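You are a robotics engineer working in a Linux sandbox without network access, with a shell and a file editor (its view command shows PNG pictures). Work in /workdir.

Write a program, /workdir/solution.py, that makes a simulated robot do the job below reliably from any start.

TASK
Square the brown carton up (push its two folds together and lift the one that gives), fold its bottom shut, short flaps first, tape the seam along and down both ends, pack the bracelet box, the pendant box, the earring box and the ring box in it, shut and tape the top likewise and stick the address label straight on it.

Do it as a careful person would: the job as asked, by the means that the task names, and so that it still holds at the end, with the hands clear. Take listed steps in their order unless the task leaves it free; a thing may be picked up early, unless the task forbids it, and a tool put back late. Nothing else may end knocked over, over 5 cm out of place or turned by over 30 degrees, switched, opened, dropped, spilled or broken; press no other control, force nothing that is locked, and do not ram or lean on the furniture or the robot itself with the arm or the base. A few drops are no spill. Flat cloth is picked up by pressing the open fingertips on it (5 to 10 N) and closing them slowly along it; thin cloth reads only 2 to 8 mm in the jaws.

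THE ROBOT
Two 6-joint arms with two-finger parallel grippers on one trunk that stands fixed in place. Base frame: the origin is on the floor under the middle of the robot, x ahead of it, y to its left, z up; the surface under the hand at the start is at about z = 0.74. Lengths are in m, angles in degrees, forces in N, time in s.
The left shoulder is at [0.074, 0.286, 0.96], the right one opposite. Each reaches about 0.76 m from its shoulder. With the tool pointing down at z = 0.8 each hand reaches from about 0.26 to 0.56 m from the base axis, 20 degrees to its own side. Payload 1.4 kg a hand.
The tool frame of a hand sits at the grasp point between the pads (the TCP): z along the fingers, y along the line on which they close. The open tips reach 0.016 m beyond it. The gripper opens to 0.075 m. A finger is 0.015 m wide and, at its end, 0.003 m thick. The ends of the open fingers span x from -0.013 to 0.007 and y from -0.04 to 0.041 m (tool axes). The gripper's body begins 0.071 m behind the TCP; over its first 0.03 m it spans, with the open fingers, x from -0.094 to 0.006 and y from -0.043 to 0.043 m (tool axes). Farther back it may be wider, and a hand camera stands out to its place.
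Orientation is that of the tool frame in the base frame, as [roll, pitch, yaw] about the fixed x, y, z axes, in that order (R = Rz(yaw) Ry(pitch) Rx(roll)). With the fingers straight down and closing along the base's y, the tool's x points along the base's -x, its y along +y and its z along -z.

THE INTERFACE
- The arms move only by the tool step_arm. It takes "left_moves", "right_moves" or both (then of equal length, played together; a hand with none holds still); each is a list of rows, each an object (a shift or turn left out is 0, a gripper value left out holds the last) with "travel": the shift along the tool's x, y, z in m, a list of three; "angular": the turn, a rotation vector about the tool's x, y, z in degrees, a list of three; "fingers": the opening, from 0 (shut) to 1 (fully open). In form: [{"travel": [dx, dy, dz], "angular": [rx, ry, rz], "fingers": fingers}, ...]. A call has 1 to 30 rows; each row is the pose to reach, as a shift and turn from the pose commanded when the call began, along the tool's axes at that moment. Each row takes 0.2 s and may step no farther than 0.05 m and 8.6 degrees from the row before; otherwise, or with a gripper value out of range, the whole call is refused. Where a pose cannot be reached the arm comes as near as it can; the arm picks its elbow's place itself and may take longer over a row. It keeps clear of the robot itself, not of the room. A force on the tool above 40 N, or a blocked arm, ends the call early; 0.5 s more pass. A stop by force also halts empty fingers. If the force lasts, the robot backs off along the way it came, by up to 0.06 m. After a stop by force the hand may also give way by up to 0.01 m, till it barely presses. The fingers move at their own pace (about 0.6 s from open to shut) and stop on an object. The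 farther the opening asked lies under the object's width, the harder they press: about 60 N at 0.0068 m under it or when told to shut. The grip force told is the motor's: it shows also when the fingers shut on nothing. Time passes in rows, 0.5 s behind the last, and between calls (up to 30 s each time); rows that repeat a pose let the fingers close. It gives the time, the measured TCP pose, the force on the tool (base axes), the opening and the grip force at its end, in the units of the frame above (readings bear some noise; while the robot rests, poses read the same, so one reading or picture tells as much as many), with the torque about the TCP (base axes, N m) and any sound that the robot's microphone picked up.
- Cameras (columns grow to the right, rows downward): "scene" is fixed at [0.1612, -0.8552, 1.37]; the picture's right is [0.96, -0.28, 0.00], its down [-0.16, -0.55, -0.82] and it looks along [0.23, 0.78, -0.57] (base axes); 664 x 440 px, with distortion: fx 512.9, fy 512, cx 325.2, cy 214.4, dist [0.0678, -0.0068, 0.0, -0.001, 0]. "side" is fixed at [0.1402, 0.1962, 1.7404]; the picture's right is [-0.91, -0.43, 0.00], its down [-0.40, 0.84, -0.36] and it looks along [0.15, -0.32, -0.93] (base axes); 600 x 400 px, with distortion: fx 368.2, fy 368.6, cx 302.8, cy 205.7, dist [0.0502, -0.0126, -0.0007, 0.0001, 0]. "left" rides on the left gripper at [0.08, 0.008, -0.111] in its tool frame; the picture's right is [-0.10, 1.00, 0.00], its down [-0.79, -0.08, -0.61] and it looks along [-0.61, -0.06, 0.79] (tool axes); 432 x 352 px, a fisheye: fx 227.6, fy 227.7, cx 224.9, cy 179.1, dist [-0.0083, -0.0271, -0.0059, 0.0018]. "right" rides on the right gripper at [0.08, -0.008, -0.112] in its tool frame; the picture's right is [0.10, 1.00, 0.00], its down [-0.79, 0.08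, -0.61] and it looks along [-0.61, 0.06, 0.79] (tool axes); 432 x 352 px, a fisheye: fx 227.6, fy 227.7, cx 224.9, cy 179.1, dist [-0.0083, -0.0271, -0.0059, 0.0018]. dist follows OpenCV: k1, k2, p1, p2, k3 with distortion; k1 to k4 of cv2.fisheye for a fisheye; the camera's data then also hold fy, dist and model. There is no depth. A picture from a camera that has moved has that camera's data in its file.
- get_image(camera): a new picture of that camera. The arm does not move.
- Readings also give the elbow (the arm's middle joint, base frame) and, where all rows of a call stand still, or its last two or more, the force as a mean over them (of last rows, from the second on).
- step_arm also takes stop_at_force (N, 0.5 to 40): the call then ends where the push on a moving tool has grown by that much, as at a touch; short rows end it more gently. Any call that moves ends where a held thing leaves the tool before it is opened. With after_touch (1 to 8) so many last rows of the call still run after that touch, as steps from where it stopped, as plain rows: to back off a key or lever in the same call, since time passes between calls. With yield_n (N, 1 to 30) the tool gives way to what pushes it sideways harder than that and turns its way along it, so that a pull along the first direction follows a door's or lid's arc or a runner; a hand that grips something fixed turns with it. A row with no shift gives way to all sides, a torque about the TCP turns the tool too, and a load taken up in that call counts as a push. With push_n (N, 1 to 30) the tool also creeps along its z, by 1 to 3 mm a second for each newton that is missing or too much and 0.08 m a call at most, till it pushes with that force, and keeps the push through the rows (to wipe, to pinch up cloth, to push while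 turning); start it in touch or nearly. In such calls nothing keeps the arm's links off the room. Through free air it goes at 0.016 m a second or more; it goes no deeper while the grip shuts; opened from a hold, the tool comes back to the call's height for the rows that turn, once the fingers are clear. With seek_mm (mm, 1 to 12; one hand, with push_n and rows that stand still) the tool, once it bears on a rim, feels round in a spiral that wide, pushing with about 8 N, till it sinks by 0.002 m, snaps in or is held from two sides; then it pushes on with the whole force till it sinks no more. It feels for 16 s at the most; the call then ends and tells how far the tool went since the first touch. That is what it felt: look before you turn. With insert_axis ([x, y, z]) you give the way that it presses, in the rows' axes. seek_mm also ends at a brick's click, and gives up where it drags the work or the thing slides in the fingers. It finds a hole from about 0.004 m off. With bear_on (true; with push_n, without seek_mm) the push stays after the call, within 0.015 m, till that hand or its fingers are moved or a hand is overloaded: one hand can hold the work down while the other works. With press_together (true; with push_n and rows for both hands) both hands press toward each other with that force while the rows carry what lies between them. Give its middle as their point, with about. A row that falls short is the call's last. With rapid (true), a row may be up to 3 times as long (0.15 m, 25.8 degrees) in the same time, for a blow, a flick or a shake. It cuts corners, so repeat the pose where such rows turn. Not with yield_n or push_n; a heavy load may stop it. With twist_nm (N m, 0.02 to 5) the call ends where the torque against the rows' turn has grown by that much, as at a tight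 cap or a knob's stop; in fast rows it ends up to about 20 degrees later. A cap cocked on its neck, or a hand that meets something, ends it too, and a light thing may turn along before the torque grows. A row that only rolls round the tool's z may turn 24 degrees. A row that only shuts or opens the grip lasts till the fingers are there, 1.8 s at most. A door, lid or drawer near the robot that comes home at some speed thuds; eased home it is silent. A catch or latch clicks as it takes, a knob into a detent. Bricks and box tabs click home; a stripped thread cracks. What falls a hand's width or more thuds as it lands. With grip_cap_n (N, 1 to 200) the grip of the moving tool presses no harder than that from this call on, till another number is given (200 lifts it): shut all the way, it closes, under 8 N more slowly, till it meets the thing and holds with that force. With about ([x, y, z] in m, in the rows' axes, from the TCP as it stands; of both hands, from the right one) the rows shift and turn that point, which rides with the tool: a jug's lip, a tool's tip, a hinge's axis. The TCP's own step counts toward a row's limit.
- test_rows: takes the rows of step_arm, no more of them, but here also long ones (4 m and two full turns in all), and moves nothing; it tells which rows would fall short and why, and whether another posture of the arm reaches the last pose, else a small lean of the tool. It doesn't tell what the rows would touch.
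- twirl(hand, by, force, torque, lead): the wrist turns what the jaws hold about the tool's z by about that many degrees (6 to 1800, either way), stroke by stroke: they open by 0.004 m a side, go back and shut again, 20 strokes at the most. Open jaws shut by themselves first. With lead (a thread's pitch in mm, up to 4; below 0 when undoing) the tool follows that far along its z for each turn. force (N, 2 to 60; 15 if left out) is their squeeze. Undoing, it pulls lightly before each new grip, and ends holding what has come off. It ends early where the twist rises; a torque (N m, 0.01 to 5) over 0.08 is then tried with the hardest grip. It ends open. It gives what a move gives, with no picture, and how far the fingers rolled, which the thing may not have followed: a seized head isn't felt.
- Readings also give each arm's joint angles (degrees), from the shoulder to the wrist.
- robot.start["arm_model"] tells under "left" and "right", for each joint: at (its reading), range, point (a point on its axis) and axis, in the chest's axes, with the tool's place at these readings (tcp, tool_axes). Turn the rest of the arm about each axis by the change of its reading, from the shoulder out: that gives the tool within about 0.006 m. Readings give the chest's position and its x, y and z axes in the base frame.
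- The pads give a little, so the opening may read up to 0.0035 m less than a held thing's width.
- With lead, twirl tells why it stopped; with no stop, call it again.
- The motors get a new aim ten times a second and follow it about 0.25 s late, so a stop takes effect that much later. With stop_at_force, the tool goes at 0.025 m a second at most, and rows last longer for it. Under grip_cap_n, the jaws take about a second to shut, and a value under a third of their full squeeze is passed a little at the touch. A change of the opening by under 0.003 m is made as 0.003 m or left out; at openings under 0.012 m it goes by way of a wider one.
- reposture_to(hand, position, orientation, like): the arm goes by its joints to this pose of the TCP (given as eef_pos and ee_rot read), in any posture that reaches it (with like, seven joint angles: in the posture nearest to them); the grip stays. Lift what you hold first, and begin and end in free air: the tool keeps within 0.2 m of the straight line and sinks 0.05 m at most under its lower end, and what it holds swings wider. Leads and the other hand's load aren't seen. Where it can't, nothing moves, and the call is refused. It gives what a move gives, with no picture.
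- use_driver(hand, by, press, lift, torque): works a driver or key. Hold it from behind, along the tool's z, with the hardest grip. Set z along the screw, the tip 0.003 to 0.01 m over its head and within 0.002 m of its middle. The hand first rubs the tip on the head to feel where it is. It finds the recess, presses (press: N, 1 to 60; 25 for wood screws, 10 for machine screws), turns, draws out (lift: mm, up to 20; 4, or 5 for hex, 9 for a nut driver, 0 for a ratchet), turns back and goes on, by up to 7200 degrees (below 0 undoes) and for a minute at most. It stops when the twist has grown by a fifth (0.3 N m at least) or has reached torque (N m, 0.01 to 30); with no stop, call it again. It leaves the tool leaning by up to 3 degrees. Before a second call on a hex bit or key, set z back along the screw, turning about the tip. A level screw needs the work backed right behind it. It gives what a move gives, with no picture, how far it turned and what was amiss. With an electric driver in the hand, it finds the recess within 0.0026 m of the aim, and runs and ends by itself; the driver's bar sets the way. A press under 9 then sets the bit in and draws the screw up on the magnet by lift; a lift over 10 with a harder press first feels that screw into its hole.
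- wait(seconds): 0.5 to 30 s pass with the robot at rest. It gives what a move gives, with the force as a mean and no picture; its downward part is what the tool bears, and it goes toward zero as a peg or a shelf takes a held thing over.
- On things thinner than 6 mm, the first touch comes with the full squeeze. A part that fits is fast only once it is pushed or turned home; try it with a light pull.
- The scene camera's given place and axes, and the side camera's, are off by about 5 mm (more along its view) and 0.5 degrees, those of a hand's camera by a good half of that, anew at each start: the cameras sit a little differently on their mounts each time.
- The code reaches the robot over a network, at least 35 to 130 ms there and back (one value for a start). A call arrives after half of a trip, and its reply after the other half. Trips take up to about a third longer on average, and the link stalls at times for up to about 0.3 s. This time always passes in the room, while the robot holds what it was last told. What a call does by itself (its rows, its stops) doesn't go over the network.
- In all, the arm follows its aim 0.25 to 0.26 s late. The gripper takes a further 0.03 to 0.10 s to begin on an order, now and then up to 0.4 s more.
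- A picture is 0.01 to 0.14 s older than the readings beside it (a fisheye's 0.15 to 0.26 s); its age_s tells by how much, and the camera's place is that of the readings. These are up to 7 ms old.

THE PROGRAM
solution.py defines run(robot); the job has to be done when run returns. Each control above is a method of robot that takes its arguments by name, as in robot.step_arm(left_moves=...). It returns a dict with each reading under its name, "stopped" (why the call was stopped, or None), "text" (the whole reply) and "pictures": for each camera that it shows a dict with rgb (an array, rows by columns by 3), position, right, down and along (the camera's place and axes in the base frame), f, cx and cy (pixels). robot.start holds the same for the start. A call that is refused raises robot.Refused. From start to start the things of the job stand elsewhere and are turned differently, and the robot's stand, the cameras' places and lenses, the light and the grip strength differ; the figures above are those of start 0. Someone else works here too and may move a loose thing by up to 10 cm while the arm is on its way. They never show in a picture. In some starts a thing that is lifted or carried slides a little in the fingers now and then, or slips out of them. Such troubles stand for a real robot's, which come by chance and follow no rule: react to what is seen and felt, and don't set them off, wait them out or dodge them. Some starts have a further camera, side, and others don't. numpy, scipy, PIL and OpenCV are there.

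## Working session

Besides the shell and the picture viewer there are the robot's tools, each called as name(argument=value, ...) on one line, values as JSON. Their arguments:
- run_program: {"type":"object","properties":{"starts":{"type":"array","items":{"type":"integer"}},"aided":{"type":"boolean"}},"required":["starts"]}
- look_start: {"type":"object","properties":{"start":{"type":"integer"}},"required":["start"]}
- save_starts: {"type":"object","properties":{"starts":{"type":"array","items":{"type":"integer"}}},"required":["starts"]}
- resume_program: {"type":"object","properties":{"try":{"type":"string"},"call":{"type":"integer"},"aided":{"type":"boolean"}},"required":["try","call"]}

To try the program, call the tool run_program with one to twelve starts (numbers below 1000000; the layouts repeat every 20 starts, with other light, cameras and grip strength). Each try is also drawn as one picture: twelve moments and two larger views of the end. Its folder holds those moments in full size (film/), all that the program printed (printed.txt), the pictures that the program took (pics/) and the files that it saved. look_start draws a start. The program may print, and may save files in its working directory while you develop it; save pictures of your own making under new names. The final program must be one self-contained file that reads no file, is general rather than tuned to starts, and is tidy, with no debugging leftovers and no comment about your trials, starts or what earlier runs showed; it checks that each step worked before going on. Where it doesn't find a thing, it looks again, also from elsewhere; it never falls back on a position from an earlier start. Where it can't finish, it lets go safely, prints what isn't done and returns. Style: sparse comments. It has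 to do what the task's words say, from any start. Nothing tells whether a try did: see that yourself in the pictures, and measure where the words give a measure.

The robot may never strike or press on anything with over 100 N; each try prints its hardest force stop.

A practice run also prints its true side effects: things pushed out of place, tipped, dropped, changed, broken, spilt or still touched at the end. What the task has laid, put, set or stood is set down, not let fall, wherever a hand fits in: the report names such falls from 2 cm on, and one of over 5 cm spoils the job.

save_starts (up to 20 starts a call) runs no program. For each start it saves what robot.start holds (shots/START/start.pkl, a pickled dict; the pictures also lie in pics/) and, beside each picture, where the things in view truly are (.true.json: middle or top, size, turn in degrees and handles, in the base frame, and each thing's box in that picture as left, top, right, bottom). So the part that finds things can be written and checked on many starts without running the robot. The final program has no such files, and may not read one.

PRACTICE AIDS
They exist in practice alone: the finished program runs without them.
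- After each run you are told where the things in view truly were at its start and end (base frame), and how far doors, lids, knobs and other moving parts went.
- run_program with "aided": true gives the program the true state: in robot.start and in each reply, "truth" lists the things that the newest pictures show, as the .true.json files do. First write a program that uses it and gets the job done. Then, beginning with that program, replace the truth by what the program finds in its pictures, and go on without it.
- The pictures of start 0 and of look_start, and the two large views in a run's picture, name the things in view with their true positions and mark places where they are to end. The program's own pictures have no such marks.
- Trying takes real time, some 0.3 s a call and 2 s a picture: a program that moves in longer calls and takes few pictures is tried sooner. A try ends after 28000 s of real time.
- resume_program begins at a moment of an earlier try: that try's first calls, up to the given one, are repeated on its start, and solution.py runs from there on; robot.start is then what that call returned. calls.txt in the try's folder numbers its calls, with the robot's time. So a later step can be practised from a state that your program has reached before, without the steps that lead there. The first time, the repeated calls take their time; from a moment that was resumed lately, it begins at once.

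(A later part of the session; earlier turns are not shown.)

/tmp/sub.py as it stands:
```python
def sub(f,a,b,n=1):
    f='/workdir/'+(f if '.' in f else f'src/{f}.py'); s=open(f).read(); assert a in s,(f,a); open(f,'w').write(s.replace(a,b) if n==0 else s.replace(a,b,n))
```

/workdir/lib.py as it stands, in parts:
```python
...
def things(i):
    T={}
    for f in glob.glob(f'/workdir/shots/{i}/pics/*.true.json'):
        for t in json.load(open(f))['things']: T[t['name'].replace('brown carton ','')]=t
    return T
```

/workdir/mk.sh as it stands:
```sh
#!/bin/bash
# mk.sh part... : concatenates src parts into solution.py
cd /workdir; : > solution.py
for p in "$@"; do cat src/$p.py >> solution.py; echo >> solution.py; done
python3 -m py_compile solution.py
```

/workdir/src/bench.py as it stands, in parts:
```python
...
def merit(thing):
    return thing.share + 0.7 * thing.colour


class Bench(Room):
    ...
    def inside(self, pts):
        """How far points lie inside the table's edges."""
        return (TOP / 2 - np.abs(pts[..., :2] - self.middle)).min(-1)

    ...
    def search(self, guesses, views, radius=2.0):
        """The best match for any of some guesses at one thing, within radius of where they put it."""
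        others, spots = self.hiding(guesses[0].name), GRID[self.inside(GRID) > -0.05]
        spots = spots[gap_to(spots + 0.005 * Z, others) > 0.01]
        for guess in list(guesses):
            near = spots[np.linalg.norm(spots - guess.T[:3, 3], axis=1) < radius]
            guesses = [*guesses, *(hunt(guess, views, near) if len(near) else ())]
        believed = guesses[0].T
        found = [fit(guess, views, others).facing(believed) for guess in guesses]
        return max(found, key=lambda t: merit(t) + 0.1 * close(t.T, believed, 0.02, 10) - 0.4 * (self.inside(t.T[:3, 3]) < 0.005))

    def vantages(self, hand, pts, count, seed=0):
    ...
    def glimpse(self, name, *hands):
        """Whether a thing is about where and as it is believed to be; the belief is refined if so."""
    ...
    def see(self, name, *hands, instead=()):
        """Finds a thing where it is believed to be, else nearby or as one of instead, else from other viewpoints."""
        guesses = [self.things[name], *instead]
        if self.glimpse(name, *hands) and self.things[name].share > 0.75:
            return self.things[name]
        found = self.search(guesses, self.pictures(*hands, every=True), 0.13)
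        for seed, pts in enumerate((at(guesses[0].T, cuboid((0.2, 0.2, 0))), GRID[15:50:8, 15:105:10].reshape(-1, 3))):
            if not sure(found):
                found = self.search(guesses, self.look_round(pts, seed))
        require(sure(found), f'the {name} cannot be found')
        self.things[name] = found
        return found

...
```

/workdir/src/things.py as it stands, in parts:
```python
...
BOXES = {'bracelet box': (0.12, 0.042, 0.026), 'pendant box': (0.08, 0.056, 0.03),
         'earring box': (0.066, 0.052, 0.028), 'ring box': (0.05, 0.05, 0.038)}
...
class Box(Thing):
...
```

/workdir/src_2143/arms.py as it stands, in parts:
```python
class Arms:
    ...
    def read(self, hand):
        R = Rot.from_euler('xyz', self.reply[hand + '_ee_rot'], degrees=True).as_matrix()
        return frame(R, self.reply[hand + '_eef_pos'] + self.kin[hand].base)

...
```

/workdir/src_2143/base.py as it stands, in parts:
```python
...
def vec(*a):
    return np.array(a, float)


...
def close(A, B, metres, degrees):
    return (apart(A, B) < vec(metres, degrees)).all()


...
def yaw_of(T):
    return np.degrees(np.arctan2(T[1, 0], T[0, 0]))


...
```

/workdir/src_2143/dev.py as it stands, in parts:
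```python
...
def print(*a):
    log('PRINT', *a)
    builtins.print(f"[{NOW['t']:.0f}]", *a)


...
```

```bash
cd /workdir; sed -n 1,200p src/boxes.py; grep -n "class Box" -A40 src/things.py; grep -n "def facing" -B3 -A14 src/things.py; grep -n "BOXES" src/*.py
```

```text
# Place in the carton (x, y), height of release, and how the hand holds and leans the box (tilt, shift, lean).
SLOTS = {'bracelet box': (-0.03, 0.033, 0.008, 14, -0.006, 24), 'pendant box': (-0.045, -0.021, 0.015, 13, -0.008, -19),
         'earring box': (0.048, -0.025, 0.016, 13, -0.012, -20), 'ring box': (0.062, 0.028, 0.012, 21, -0.006, 24)}


def box_grip(box, yaw, tilt, shift, lean=0):
    """Tool pose, seen from a box, with the jaws across its upper half."""
    R = turn(X, lean) @ turn(Y, -tilt)
    return fingertip(frame(turn(Z, yaw)), (shift, 0, box.size[2] - 0.014), R @ -Z, R @ X)


def box_turns(box):
    return range(0, 360, box.period)


def packing_grips(box):
    return np.array([box_grip(box, yaw, *SLOTS[box.name][3:5]) for yaw in box_turns(box)])


def table_poses(poses):
    """From poses at a box on the table: those well above it, just above it and at it."""
    poses = np.repeat(poses[..., None, :, :], 3, -3)
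    poses[..., 0, :3, 3] += 0.05 * Z - 0.02 * poses[..., 0, :3, 2]
    poses[..., 1, :3, 3] += 0.03 * Z
    return poses


def reachable(room, hand, poses, box):
    """Room for a hand at table poses (any leading shape) round a box."""
    return room.ease(hand, table_poses(poses), 0.075, room.solids(box.name), behind=0.0).min(-1)


def at_packing(room):
    """The room as it will be when the carton stands ready for packing."""
    later = copy(room)
    if isinstance(room.things['carton'], Lying):
        later.things = {**room.things, 'carton': Standing(room.stations['packing'], LOW)}
    return later


def packing_room(room, box, places):
    return reachable(at_packing(room), 'right', places[..., None, :, :] @ packing_grips(box), box).max(-1)


def free_places(room, box, zone=()):
    """Poses for a box on the table, clear of other things and of zone, and how well the right hand could pack it from each."""
    spots = block(np.arange(0.235, 0.67, 0.025), np.arange(-0.7, 0.28, 0.025), range(0, 180, 30))
    places = np.array([on_table(*spot) for spot in spots])
    pts = carried(places, skin(box.extent()))
    gun = [(T, half + 0.035) for T, half in room.things['tape gun'].bulk()]
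    zone = [(T, half - 0.009) for T, half in zone]
    places = places[(gap_to(pts, [*room.solids(box.name), *gun, *zone]).min(-1) > 0.022) & (room.inside(pts).min(-1) > 0.015)]
    ease = packing_room(room, box, places)
    keep = (ease > 0.008) | (places[:, 0, 3] < 0.55) | (places[:, 1, 3] > 0.1)
    return places[keep], ease[keep]


def pick_options(room, hand, box):
    """Grips on a box, the pose at which each is best taken, the room that it leaves and its cost."""
    shifts = np.unique(np.clip((-0.025, 0, 0.025), *max(box.size[0] / 2 - 0.028, 0) * vec(-1, 1)))
    holds, leans = block(box_turns(box), range(-50, 51, 10), shifts), (0, -12, 12, -24, 24, -33, 33)
    grips = np.array([[box_grip(box, *hold, lean) for lean in leans] for hold in holds])
    gaps = np.minimum(reachable(room, hand, box.T @ grips, box), 0.014)
    cost = np.abs(leans) / 5000 + np.abs(holds) @ [[0], [1 / 12000], [1 / 12]]
    best = range(len(holds)), (gaps - cost).argmax(1)
    return grips[:, 0], box.T @ grips[best], gaps[best], cost[best]


def relay_plan(room, box, places, worth=0.0):
    """The best hand, pose, grip and place (of some, with their worth) to move a box, and the room that they leave."""
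    places, worth = np.concatenate([places, places @ frame(turn(Z, 180))]), np.tile(worth + np.zeros(len(places)), 2)
    options, costs = [], []
    for hand in HANDS:
        grips, picks, gaps, cost = pick_options(room, hand, box)
        for i in np.argsort(cost - gaps)[:8]:
            slack = room.arms.solve(hand, table_poses(places @ grips[i]))[1].min(-1)
            ranked = np.argsort(-worth - np.minimum(leeway(slack), 0.014))[:1 + (slack > -7).sum()]
            likely = np.r_[ranked[:15], ranked[15::1 + len(ranked) // 25]]
            least = np.minimum(reachable(room, hand, places[likely] @ grips[i], box), gaps[i])
            options += [(hand, picks[i], grips[i], place, gap) for place, gap in zip(places[likely], least)]
            costs += list(0.6 * cost[i] - worth[likely])
    return choose(options, [option[-1] for option in options], f'move the {box.name}', costs)


def halfway_plan(room, box):
    """As relay_plan, to a place between the arms, from which the other hand can carry on."""
    places = free_places(room, box)[0]
    places = places[np.abs(places[:, 1, 3]) < 0.11]
    grips = np.array([box_grip(box, *hold) for hold in block(box_turns(box), range(-45, 46, 15), (0,))])
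    both = np.min([reachable(room, hand, places[:, None] @ grips, box).max(-1) for hand in HANDS], axis=0)
    return relay_plan(room, box, places[both > 0], np.minimum(both[both > 0], 0.015) / 2)


def drag_way(start, goal):
    """Poses of a thing on its way; it turns with the fingers only while it slides, so it may have to be swayed."""
    metres, degrees = apart(start, goal)
    sways = int(np.ceil(max(0.01 * (degrees - 2) - metres, 0) / 0.07))
    shares = np.linspace(0, 1, max(2 * sways, 2) + 1)
    return [shifted(blend(start, goal, s), -0.035 * X * (i % 2) * (sways > 0)) for i, s in enumerate(shares)]


def drag_plan(room, thing, goal, spots, opening):
    turns = [turn(Z, bearing) @ turn(Y, lean) for bearing in range(0, 360, 15) for lean in (-24, -12, 0, 12, 24)]
    grips = np.array([fingertip(np.eye(4), spot, R @ -Z, R @ -X) for spot in spots for R in turns])
    poses = np.array([thing.T, *drag_way(thing.T, goal), goal]) @ grips[:, None]
    poses[:, (0, -1), 2, 3] += 0.05
    aside = np.linalg.norm((grips[:, :3, 3] - spots.mean(0))[:, :2], axis=1)
    return easiest(room, poses, 0.012 - aside / 20, f'drag the {thing.name}', opening, thing.name)


def drag(room, name, goal, spots, opening, force):
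    """Slides a thing to goal under the fingertips of one hand, which press on it at one of some spots."""
    arms = room.arms
    thing, paths = room.approach(name, lambda thing: drag_plan(room, thing, goal, spots, opening), opening)
    (hand, path), = paths.items()
    arms.go(**{hand: shifted(path[1], 0.015 * Z)}, speed=0.06, hold=1)
    arms.settle(hand)
    arms.go(**{hand: path[1]}, speed=0.04, hold=1)
    arms.press(**{hand: force})
    for A, B in zip(path[1:], path[2:-1]):
        arms.go(**{hand: B}, speed=0.04, hold=1, push={hand: force * (0.4 * unit(B[:3, 3] - A[:3, 3]) - Z)})
    room.things[name] = thing.moved(goal)
    arms.press(**{hand: 0})
    arms.go(**{hand: path[-1]}, speed=0.08, hold=1)


def pick_room(room, box):
    return max((gaps - cost).max() for *_, gaps, cost in (pick_options(room, hand, box) for hand in HANDS))


def free_up(room, name):
    """Slides a box into the open, if the jaws could hardly get round it where it lies."""
    for _ in range(2):
        box = room.things[name]
        now = pick_room(room, box)
        if now > 0.001 + 0.004 * room.misses[name]:
            return
        ways = np.array([[shifted(box.T, d * turn(Z, a) @ X) for d in (0, 0.02, 0.04)] for a in range(0, 360, 30)])
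        pts = carried(ways, skin(box.extent(), 0.01))
        gaps = gap_to(pts, room.solids(name)).min(-1)
        goals = ways[(gaps[:, 1:].min(1) > np.minimum(gaps[:, 0], 0.008)) & (room.inside(pts[:, -1]).min(-1) > 0.005), -1]
        spots, gains = block((-0.008, 0.008), (-0.005, 0.005), box.size[2:]), np.zeros(len(goals))
        for i, goal in enumerate(goals):
            with suppress(Failed):
                drag_plan(room, box, goal, spots, 0.02)
                gains[i] = pick_room(room, box.moved(goal)) - now
        if gains.max(initial=0) < 0.003:
            return
        drag(room, name, goals[gains.argmax()], spots, 0.02, 8)
        see_box(room, name)


def take(room, name, plan):
    """Picks a box up; plan gives the hand, its pose, its grip and anything more, and what it last gave is returned."""
    arms, plans = room.arms, []

    def paths(box):
        plans.append(plan(box))
        return {plans[-1][0]: table_poses(plans[-1][1])}

    box, path = room.approach(name, paths, 0.075)
    hand, _, grip = plans[-1][:3]
    above, near, pose = path[hand]
    room.misses[name] += 1
    arms.go(**{hand: near}, speed=0.08, hold=1)
    arms.settle(hand)
    require(arms.pose(hand)[2, 3] < near[2, 3] + 0.008, f'the hand does not get down to the {name}')
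    arms.go(**{hand: pose}, speed=0.05, hold=1)
    arms.grip(hand, 0, most=40)
    require(arms.holds(hand, box.size[1]), f'the {name} was missed')
    room.misses[name] = 0
    room.attach(hand, box, grip)
    arms.go(**{hand: above}, speed=0.08, hold=1)
    require(arms.holds(hand, box.size[1]), f'the {name} has slipped')
    return plans[-1]


def put(room, hand, place):
    arms, (box, grip) = room.arms, room.held[hand]
    above, near, pose = table_poses(place @ grip)
    room.travel(hand, above)
    require(arms.holds(hand, box.size[1]), f'the {box.name} has slipped')
    sunk = TABLE - at(pose @ inv(room.seen_grip(hand)), box.extent()[0])[:, 2].min()
    pose = shifted(pose, max(sunk - 0.002, 0) * Z)
    arms.go(**{hand: shifted(pose, 0.015 * Z)}, speed=0.08, hold=1)
    arms.settle(hand)
    arms.go(**{hand: pose}, speed=0.04, hold=1)
    arms.grip(hand, 0.075)
    room.detach(hand)
    arms.go(**{hand: [near, above]}, speed=0.1, hold=1)


def relay(room, name, zone=(), for_packing=False):
    """Moves a box out of zone, and if it can be, or must be, to where the right hand can pack it from."""

    def plan(box):
        places, ease = free_places(room, box, zone)
        keep = ease > 0.008 if for_packing and (ease > 0.008).any() else ease > -1
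        worth = (np.clip(ease, -0.01, 0.025) - 0.025) / 12 - np.linalg.norm(places[:, :2, 3] - box.T[:2, 3], axis=1) / 300
        options = []
97:class Box(Thing):
98-    turns = range(-90, 90, 15)
99-
100-    def __init__(self, name, T, size):
101-        super().__init__(name, T)
102-        self.size, self.period = vec(*size), 90 if size[0] == size[1] else 180
103-
104-    def shape(self):
105-        shown = 0.002 if self.name == 'earring box' else self.size[2]  # its sides look like the table
106-        return [(frame(p=(0, 0, self.size[2] - shown / 2)), vec(*self.size[:2], shown))]
107-
108-
109-class Gun(Thing):
110-    turns, least = range(-180, 180, 15), 0.4
111-
112-    def shape(self):
113-        """Its red parts: the roll's hub and the handle."""
114-        hub = [(frame(turn(Z, a), (0.033, 0.0075, 0.054)), vec(0.0725, 0.0194, 0.002)) for a in range(0, 180, 30)]
115-        return hub + [(frame(p=(-0.093, -0.018, 0.029)), vec(0.12, 0.022, 0.03))]
116-
117-    def extent(self):
118-        return [block((-0.153, -0.02), (-0.03, -0.006), (0.012, 0.046)), block((-0.018, 0.084), (-0.045, 0.06), (0, 0.058)),
119-                block((0.084, 0.154), (-0.063, -0.015), (0, 0.058))]
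120-
121-
122-class Label(Thing):
123-    """Its x runs from the end that hangs over the feeder to the end that sticks on it."""
124-
125-    def __init__(self, T, height):
126-        super().__init__('label', T)
127-        self.height = height
128-
129-    def shape(self):
130-        return [(frame(p=(0, 0, self.height - 0.0005)), vec(0.1, 0.06, 0.001))]
131-
132-    def extent(self):
133-        return [block((-0.05, 0.05), (-0.03, 0.03), self.height + vec(-0.01, 0.002))]
134-
135-
136-class Feeder(Thing):
137-    def shape(self):
40-        thing.T, thing.settings = T, self.settings if settings is None else vec(*settings)
41-        return thing
42-
43:    def facing(self, T):
44-        """The same thing, turned by as many of its periods as bring it nearest to T."""
45-        spin = yaw_of(self.T) - yaw_of(T)
46-        return self.moved(self.T @ frame(turn(Z, wrap(spin, self.period) - spin)))
47-
48-    def corners(self):
49-        return np.vstack([at(P, cuboid(size)) for P, size in self.shape(*self.settings)])
50-
51-    def extent(self):
52-        """Corners of the blocks that the arms have to keep off."""
53-        corners = np.vstack([self.corners(), (0, 0, 0)])
54-        return [block(*zip(corners.min(0), corners.max(0)))]
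55-
56-    def bulk(self):
57-        return [around(self.T, piece) for piece in self.extent()]
src/bench.py:15:        self.misses = dict.fromkeys(BOXES, 0)
src/boxes.py:222:    a, b, c = BOXES[name]
src/boxes.py:228:    for name in [name for name in BOXES if name in room.things] * 3:
src/job.py:6:    fixed, foot = room.solids('carton', *BOXES), skin(Standing(np.eye(4), LOW).extent())
src/job.py:58:        elif thing.name in BOXES:
src/job.py:116:         *[(f'pack the {name}', lambda room, name=name: attempt(room, pack, name)) for name in BOXES],
src/squaring.py:24:    fixed = room.solids('carton', *BOXES)
src/squaring.py:41:            goals = goals[gap_to(carried(goals, skin(carton.extent())), room.solids('carton', *BOXES)).min(-1) > 0.012]
src/squaring.py:43:            boxes = np.array([at(room.things[name].T, room.things[name].extent()[0]) for name in BOXES])
src/survey.py:52:    for thing in [Gun('tape gun', on_table(0.4, -0.45, 0)), Label(somewhere, FEEDER)] + [Box(n, somewhere, s) for n, s in BOXES.items()]:
src/things.py:4:BOXES = {'bracelet box': (0.12, 0.042, 0.026), 'pendant box': (0.08, 0.056, 0.03),
```

```bash
cd /workdir; sed -n 200,290p src/boxes.py; sed -n 1,75p src/survey.py; sed -n 45,135p src/job.py
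```

```text
        options = []
        with suppress(Failed):
            options.append(relay_plan(room, box, places[keep], worth[keep]))
        if not options or options[0][-1] < 0.003 and abs(box.T[1, 3]) > 0.11:
            with suppress(Failed):
                options.append(halfway_plan(room, box))
        return choose(options, [option[-1] for option in options], f'move the {name}', 0.003 * np.arange(len(options)))

    free_up(room, name)
    hand, _, _, place, _ = take(room, name, plan)
    put(room, hand, place)
    see_box(room, name, hand)


def moving_room(room, box, zone=()):
    with suppress(Failed):
        return relay_plan(room, box, free_places(room, box, zone)[0])[-1]
    return -1


def see_box(room, name, *hands):
    """Finds a box, on whichever face it lies."""
    a, b, c = BOXES[name]
    return room.see(name, *hands, instead=[Box(name, room.things[name].T, s) for s in ((a, b, c), (a, c, b), (b, c, a))])


def clear(room, zone):
    """Moves the boxes that lie in the way, or that could hardly be reached past the standing carton."""
    for name in [name for name in BOXES if name in room.things] * 3:
        box = room.things[name] if room.glimpse(name) else see_box(room, name)
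        gap = gap_to(at(box.T, skin(box.extent(), 0.01)), zone).min()
        behind = box.T[0, 3] > 0.38 and packing_room(room, box, box.T) < 0.01
        if gap < -0.012 or (gap < 0.006 or behind and moving_room(at_packing(room), box) < 0.008) and moving_room(room, box, zone) > -1:
            relay(room, name, zone)


def stow(room):
    """Lowers the box in the right hand into the carton, leaning, so that hand and camera pass between the flaps."""
    arms, (box, grip) = room.arms, room.held['right']
    x, y, fall, tilt, shift, lean = SLOTS[box.name]
    place = frame(turn(X, lean) @ turn(Z, 90 - 90 * np.sign(x)), (x, y, 0)) @ frame(p=-box.size[2] / 2 * Z)
    place[2, 3] += FLOOR + fall - at(place, box.extent()[0])[:, 2].min()
    pose = place @ box_grip(box, 0, tilt, shift)
    upright = tool(*(pose[:3, i] * (1, 0, 1) for i in (3, 2, 0)))
    way = [shifted(upright, 0.17 * Z), shifted(upright, 0.09 * Z), shifted(pose, 0.03 * Z), pose]
    carton, paths = room.approach('carton', lambda carton: dict(right=[carton.T @ T for T in way]), None)
    require(arms.holds('right', box.size[1]), f'the {box.name} has slipped')
    meant, held = (at(inv(carton.T) @ paths['right'][-1] @ inv(g), box.extent()[0]) for g in (grip, room.seen_grip('right')))
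    slid = vec((meant - held)[:, 0].mean(), 0, max(meant[:, 2].min() - held[:, 2].min(), 0))
    require(np.abs(slid).max() < 0.016, f'the {box.name} has slid in the fingers')
    way = [shifted(T, carton.T[:3, :3] @ slid) for T in paths['right']]
    for T in way[1:3]:
        arms.go(right=T, speed=0.07, hold=1)
        arms.correct('right')
    arms.go(right=way[3], speed=0.04, hold=1)
    require(close(arms.pose('right'), way[3], 0.014, 6), f'the {box.name} does not go in')
    arms.grip('right', box.size[1] + 0.008)
    room.detach('right')
    del room.things[box.name]
    arms.go(right=way[2], speed=0.06)
    arms.go(right=way[1::-1], speed=0.1, hold=1)


def in_carton(room, name):
    """Whether the right hand, which is over the carton, sees the named box in it."""
    spots = at(room.things['carton'].T, block(np.arange(-0.08, 0.081, 0.01), np.arange(-0.05, 0.051, 0.01), (0.035,)))
    view = room.pictures('right')[-1]
    return np.nansum(pixels(tint(view, name), view.project(spots)) > 0.4) >= 4


def pack(room, name):
    def plan(box):
        grips = packing_grips(box)
        grip = choose(grips, reachable(room, 'right', box.T @ grips, box), f'take the {name}')
        return 'right', box.T @ grip, grip

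    if name in room.things:
        box = see_box(room, name)
        for _ in range(3):
            if packing_room(room, box, box.T) < 0.005 + 0.003 * room.misses[name]:
                relay(room, name, for_packing=True)
                box = room.things[name]
        take(room, name, plan)
        stow(room)
        if not in_carton(room, name):
            room.things[name] = box
            raise Failed(f'the {name} is not in the carton')
def find_flat(room):
    """The flat carton, roughly, from cameras that are not calibrated yet."""
    arms, views = room.arms, []
    for _ in range(3):
        views += room.pictures(every=True)
        for view in views:
            view.doubt = 15 if view.name in HANDS else 3
        flat = room.search([Lying(on_table(0.4, -0.1, -90), 2)], views)
        if flat.share > 0.55 and flat.colour > 0.5:
            return flat.moved(flat.T, [2])
        arms.swing(hold=1, **{hand: (arms.aim[hand] + room.parking[hand]) / 2 for hand in HANDS})
    raise Failed('the carton cannot be found')


def survey(room):
    """Calibrates arms and cameras on the flat carton, and returns the pictures taken for it."""
    arms = room.arms
    flat = room.things['carton'] = find_flat(room)
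    arms.swing(fingers=0.075, hold=1, **room.parking)
    pts, dirs = flat_outline()
    before = room.pictures()
    views = list(before)
    for hand in HANDS:
        for q in room.vantages(hand, at(flat.T, pts[::6]), 7):
            arms.swing(**{hand: q}, hold=1)
            views.append(arms.look(hand))
            arms.learn(hand)
        arms.swing(**{hand: room.parking[hand]}, hold=1)
    then, now = (fit(flat, pictures, []).T for pictures in (before, room.pictures()))
    require(close(then, now, 0.004, 1.5), 'the carton was moved meanwhile')
    images, F = [brownness(arms, view) for view in views], flat.T
    for reaches, least in (((30, 20, 12, 7, 4, 3), 0.6), ((12, 7, 4, 3), 0.5)):
        sightings = []
        for view, image in zip(views, images):
            T, information, share = locate_camera(arms.placed(view), image, at(F, pts), dirs @ F[:3, :3].T, reaches)
            if share > least and apart(T, view.T)[0] < 0.06:
                sightings.append((view.name, view.readings.get(view.name, [None])[0], inv(F) @ T, information))
        require(sightings, 'the carton is not seen well enough')
        F = calibrate(arms, sightings, F)
    require(all(sum(s[0] == hand for s in sightings) > 2 for hand in HANDS), 'the hands cannot be calibrated')
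    room.things['carton'], room.latest = flat.moved(F), {}
    return [room.develop(arms.placed(view)) for view in views]


def take_stock(room):
    """Finds everything that the job needs."""
    views, somewhere = survey(room), on_table(0.4, 0.1, 0)
    views += room.pictures(*HANDS)
    for view in views:
        view.doubt = 1.5
    room.map_table(views)
    for thing in [Gun('tape gun', on_table(0.4, -0.45, 0)), Label(somewhere, FEEDER)] + [Box(n, somewhere, s) for n, s in BOXES.items()]:
        found = room.search([thing], views)
        if not sure(found):
            views += room.look_round(at(thing.T, cuboid((0.3, 0.3, 0))), len(views))
            found = room.search([thing], views)
        require(sure(found), f'the {thing.name} cannot be found')
        room.things[thing.name] = found
        if thing.name == 'label':
            room.things['feeder'] = Feeder('feeder', found.T)
    room.map_table(views)
    """Frees the hands after a step has gone wrong, and sets down what they carry, but for the label."""
    arms = room.arms
    for hand, (thing, _) in list(room.held.items()):
        if thing.name != 'label' and arms.width(hand) < 0.012:
            room.detach(hand)
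    for hand in HANDS:
        for action in (lambda: back_off(room, hand), lambda: arms.resync(hand)):
            with suppress(Failed, arms.robot.Refused):
                action()
    for hand, (thing, grip) in list(room.held.items()):
        if thing.name == 'tape gun':
            room.park(['left'])
            return_gun(room)
        elif thing.name in BOXES:
            places = free_places(room, thing, station_zone(room))[0]
            places = np.concatenate([places, places @ frame(turn(Z, 180))])
            put(room, hand, choose(places, reachable(room, hand, places @ grip, thing), f'put the {thing.name} down'))
    room.park()


def attempt(room, step, *arguments, tries=5):
    for left in reversed(range(tries)):
        require(room.arms.reply['time'] < PATIENCE, 'the job takes too long')
        try:
            return step(room, *arguments)
        except (Failed, room.arms.robot.Refused) as trouble:
            print(f'{step.__name__}: {trouble}')
            with suppress(Failed, room.arms.robot.Refused):
                recover(room)
            if not left:
                raise Failed(trouble)


def fold_shut(room):
    attempt(room, slide, room.stations['folding'])
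    for k in (RIGHT, LEFT):
        attempt(room, bend, k)
    attempt(room, fold_far_flap)
    attempt(room, bend, NEAR)
    for k in (FAR, NEAR):
        if room.things['carton'].folds[k] < 27:
            with suppress(Failed):
                attempt(room, bend, k, tries=1)
    attempt(room, slide, room.stations['taping'])


def prepare(room):
    attempt(room, take_stock)
    room.stations['holster'] = holster(room)
    attempt(room, move_gun, room.stations['holster'])
    plan_stations(room)


def square_up(room):
    attempt(room, square, tries=7)
    attempt(room, stand_up, room.stations['packing'], False)


def turn_over(room):
    attempt(room, tip_over)
    attempt(room, stand_up, room.stations['packing'], True)


def tidy_up(room):
    attempt(room, move_gun, room.stations['home'])
    room.park()


STEPS = [('find the things', prepare), ('square the carton up', square_up),
         ('fold the bottom shut', fold_shut), ('tape the bottom', lambda room: attempt(room, tape)),
         ('turn the carton over', turn_over),
         *[(f'pack the {name}', lambda room, name=name: attempt(room, pack, name)) for name in BOXES],
         ('fold the top shut', fold_shut), ('tape the top', lambda room: attempt(room, tape)),
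         ('stick the label on', lambda room: attempt(room, put_label)),
         ('put the tape gun back', tidy_up)]


def run(robot):
    room = Bench(Arms(robot))
    for i, (_, step) in enumerate(STEPS):
        try:
            step(room)
        except Failed as trouble:
            print(f'Stopped, as {trouble}. Not done: ' + ', '.join(name for name, _ in STEPS[i:]) + '.')
            return
    print('The carton is packed, taped and labelled.')
```

```bash
cd /workdir; cp -r src /tmp/src_before_last; python3 - <<'E'
exec(open('/tmp/sub.py').read())
sub('bench', """        return max(found, key=lambda t: merit(t) + 0.1 * close(t.T, believed, 0.02, 10) - 0.4 * (self.inside(t.T[:3, 3]) < 0.005))
""", """        odds = [0.1 * close(t.T, believed, 0.02, 10) - 0.2 * t.toppled - 0.4 * (self.inside(t.T[:3, 3]) < 0.025) for t in found]
        return found[np.argmax([merit(t) + bonus for t, bonus in zip(found, odds)])]
""")
sub('bench', """        if self.glimpse(name, *hands) and self.things[name].share > 0.75:
            return self.things[name]
""", """        if guesses[0].toppled:
            guesses.append(Box(name, guesses[0].T, BOXES[name]))
        elif self.glimpse(name, *hands) and self.things[name].share > 0.75:
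            return self.things[name]
""")
sub('things', """        self.size, self.period = vec(*size), 90 if size[0] == size[1] else 180
""", """        self.size, self.period = vec(*size), 90 if size[0] == size[1] else 180
        self.toppled = tuple(size) != BOXES[name]
""")
E
sed -n 20,42p src/things.py; grep -n "def merit" -A6 src/*.py; cat /tmp/t6.py | head -50
```

```text
        length, half = ((LONG, 0.048), (WIDE, 0.044))[k % 2]
        R = turn(Y, -(skew * (k % 2) + 180 * (k // 2)))
        wall = frame(R, corner + R @ vec(length / 2, 0, -BOARD / 2))
        corner = corner + R[:, 0] * length
        parts.append((wall, vec(length, 2 * half, BOARD)))
        for side, folds in ((-1, mouth), (1, foot)):
            crease = frame(turn(X, side * folds[k]), (0, side * half, 0))
            parts.append((wall @ crease @ frame(p=(0, side * FLAP / 2, 0)), vec(length - 0.005, FLAP, BOARD)))
    return parts


class Thing:
    """Something made of blocks (pose, size), whose shape may depend on settings that are known to within spread."""
    spread, turns, least, period = (), range(-60, 61, 15), 0.55, 360

    def __init__(self, name, T, settings=()):
        self.name, self.T, self.settings = name, T, vec(*settings)

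    def moved(self, T, settings=None):
        thing = copy(self)
        thing.T, thing.settings = T, self.settings if settings is None else vec(*settings)
        return thing

src/bench.py:5:def merit(thing):
src/bench.py-6-    return thing.share + 0.7 * thing.colour
src/bench.py-7-
src/bench.py-8-
src/bench.py-9-class Bench(Room):
src/bench.py-10-    """A room that is kept up to date from pictures."""
src/bench.py-11-
exec(open('/workdir/off.py').read())
for s in (50,40,44,46,53,55,57,47,49,58):
    run=f'081_start{s}'; F=fits(run); room=room_at(run,cks(run)[-2])
    f=[f for f in F if f['w']=='peel' and f['found'].share>0.6][-1]; label=f['found']
    L=[l for l in open(rundir(run)+'/log.txt') if ' peel l(' in l]; call=int(L[-1].split()[2]) if s!=50 else 854
    pm=picmap(run); c=[k for k in sorted(pm) if k>call and 'left' in pm[k]][0]
    d=[v for v in f['views'] if v['name']=='left'][0]; v0=view_of(run,d,room)
    j=json.load(open(pm[c][:-4]+'.json')); j0=json.load(open(pm[d['call']][:-4]+'.json'))
    P=lambda j: frame(np.column_stack([j['right'],j['down'],j['along']]),j['position'])
    d2=dict(d,call=c,T=d['T']@inv(P(j0))@P(j)); v=view_of(run,d2,room)
    bed=at(label.T,block((0.015,0.028,0.04),(-0.018,0,0.018),(FEEDER,)))
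    print(s,'before %.2f after %.2f'%(tint_at([v0],'label',bed),tint_at([v],'label',bed)),np.isfinite(pixels(tint(v,'label'),v.project(bed))).sum())
run='081_start48'; F=fits(run); room=room_at(run,cks(run)[-2])
for name,t in (('earring box',943),('ring box',1026)):
    f=[f for f in F if abs(f['t']-t)<1 and f['found'].name==name][1]; vs=[view_of(run,d,room) for d in f['views']]
    g=Box(name,f['guess'].T,f['guess'].size); r=room.search([g],vs,0.13); print(name,g.T[:2,3],yaw_of(g.T),r.T[:2,3],yaw_of(r.T),r.share,r.colour,sure(r))
```

```bash
cd /workdir; python3 - <<'E'
exec(open('/tmp/sub.py').read())
sub('things', """    spread, turns, least, period = (), range(-60, 61, 15), 0.55, 360
""", """    spread, turns, least, period, toppled = (), range(-60, 61, 15), 0.55, 360, False
""")
E
./mk.sh $(cat PARTS); sed -i '3,11d' /tmp/t6.py; sed -i '2d' /tmp/t6.py; cat /tmp/t6.py; (timeout 60 python3 /tmp/t6.py &  timeout 60 python3 dry.py 5 | tail -5; wait); python3 -m pyflakes solution.py 2>&1 | head; grep -n "PATIENCE" solution.py; wc solution.py
```

```text
exec(open('/workdir/off.py').read())
    print(s,'before %.2f after %.2f'%(tint_at([v0],'label',bed),tint_at([v],'label',bed)),np.isfinite(pixels(tint(v,'label'),v.project(bed))).sum())
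run='081_start48'; F=fits(run); room=room_at(run,cks(run)[-2])
for name,t in (('earring box',943),('ring box',1026)):
    f=[f for f in F if abs(f['t']-t)<1 and f['found'].name==name][1]; vs=[view_of(run,d,room) for d in f['views']]
    g=Box(name,f['guess'].T,f['guess'].size); r=room.search([g],vs,0.13); print(name,g.T[:2,3],yaw_of(g.T),r.T[:2,3],yaw_of(r.T),r.share,r.colour,sure(r))
5 [ 0.46 -0.12] sim 960s cpu 13s tap>53,-53,27 bra>61,-30,-120 pen>53,-30,60 ear>36,-35,150 tap>55,-49,7
python3.13: No module named pyflakes
2251:PATIENCE = 2100  # s, after which no further step is begun
2317:        require(room.arms.reply['time'] < PATIENCE, 'the job takes too long')
  2381  14884 117489 solution.py
  File "/tmp/t6.py", line 2
    print(s,'before %.2f after %.2f'%(tint_at([v0],'label',bed),tint_at([v],'label',bed)),np.isfinite(pixels(tint(v,'label'),v.project(bed))).sum())
IndentationError: unexpected indent
```

```bash
cd /workdir; sed -i '2d' /tmp/t6.py; cat >> /tmp/t6.py <<'E'
room.pictures=lambda *a,**k: vs
room.things['ring box']=Box('ring box',f['guess'].T,(0.05,0.038,0.05)); r=room.see('ring box'); print(r.size,r.toppled,r.T[:2,3],yaw_of(r.T),r.share)
E
timeout 40 python3 /tmp/t6.py
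```

```text
earring box [0.335 0.177] -59.44336385248559 [0.336 0.175] -58.55334477120254 0.6383402148425232 0.2018996700644493 False
ring box [0.296 0.078] -167.8315854904216 [0.298 0.07 ] 104.0374310402768 0.7280217443150584 0.5061255395412445 True
[0.05  0.05  0.038] False [0.303 0.071] -164.9686480584886 0.7809861953609152
```

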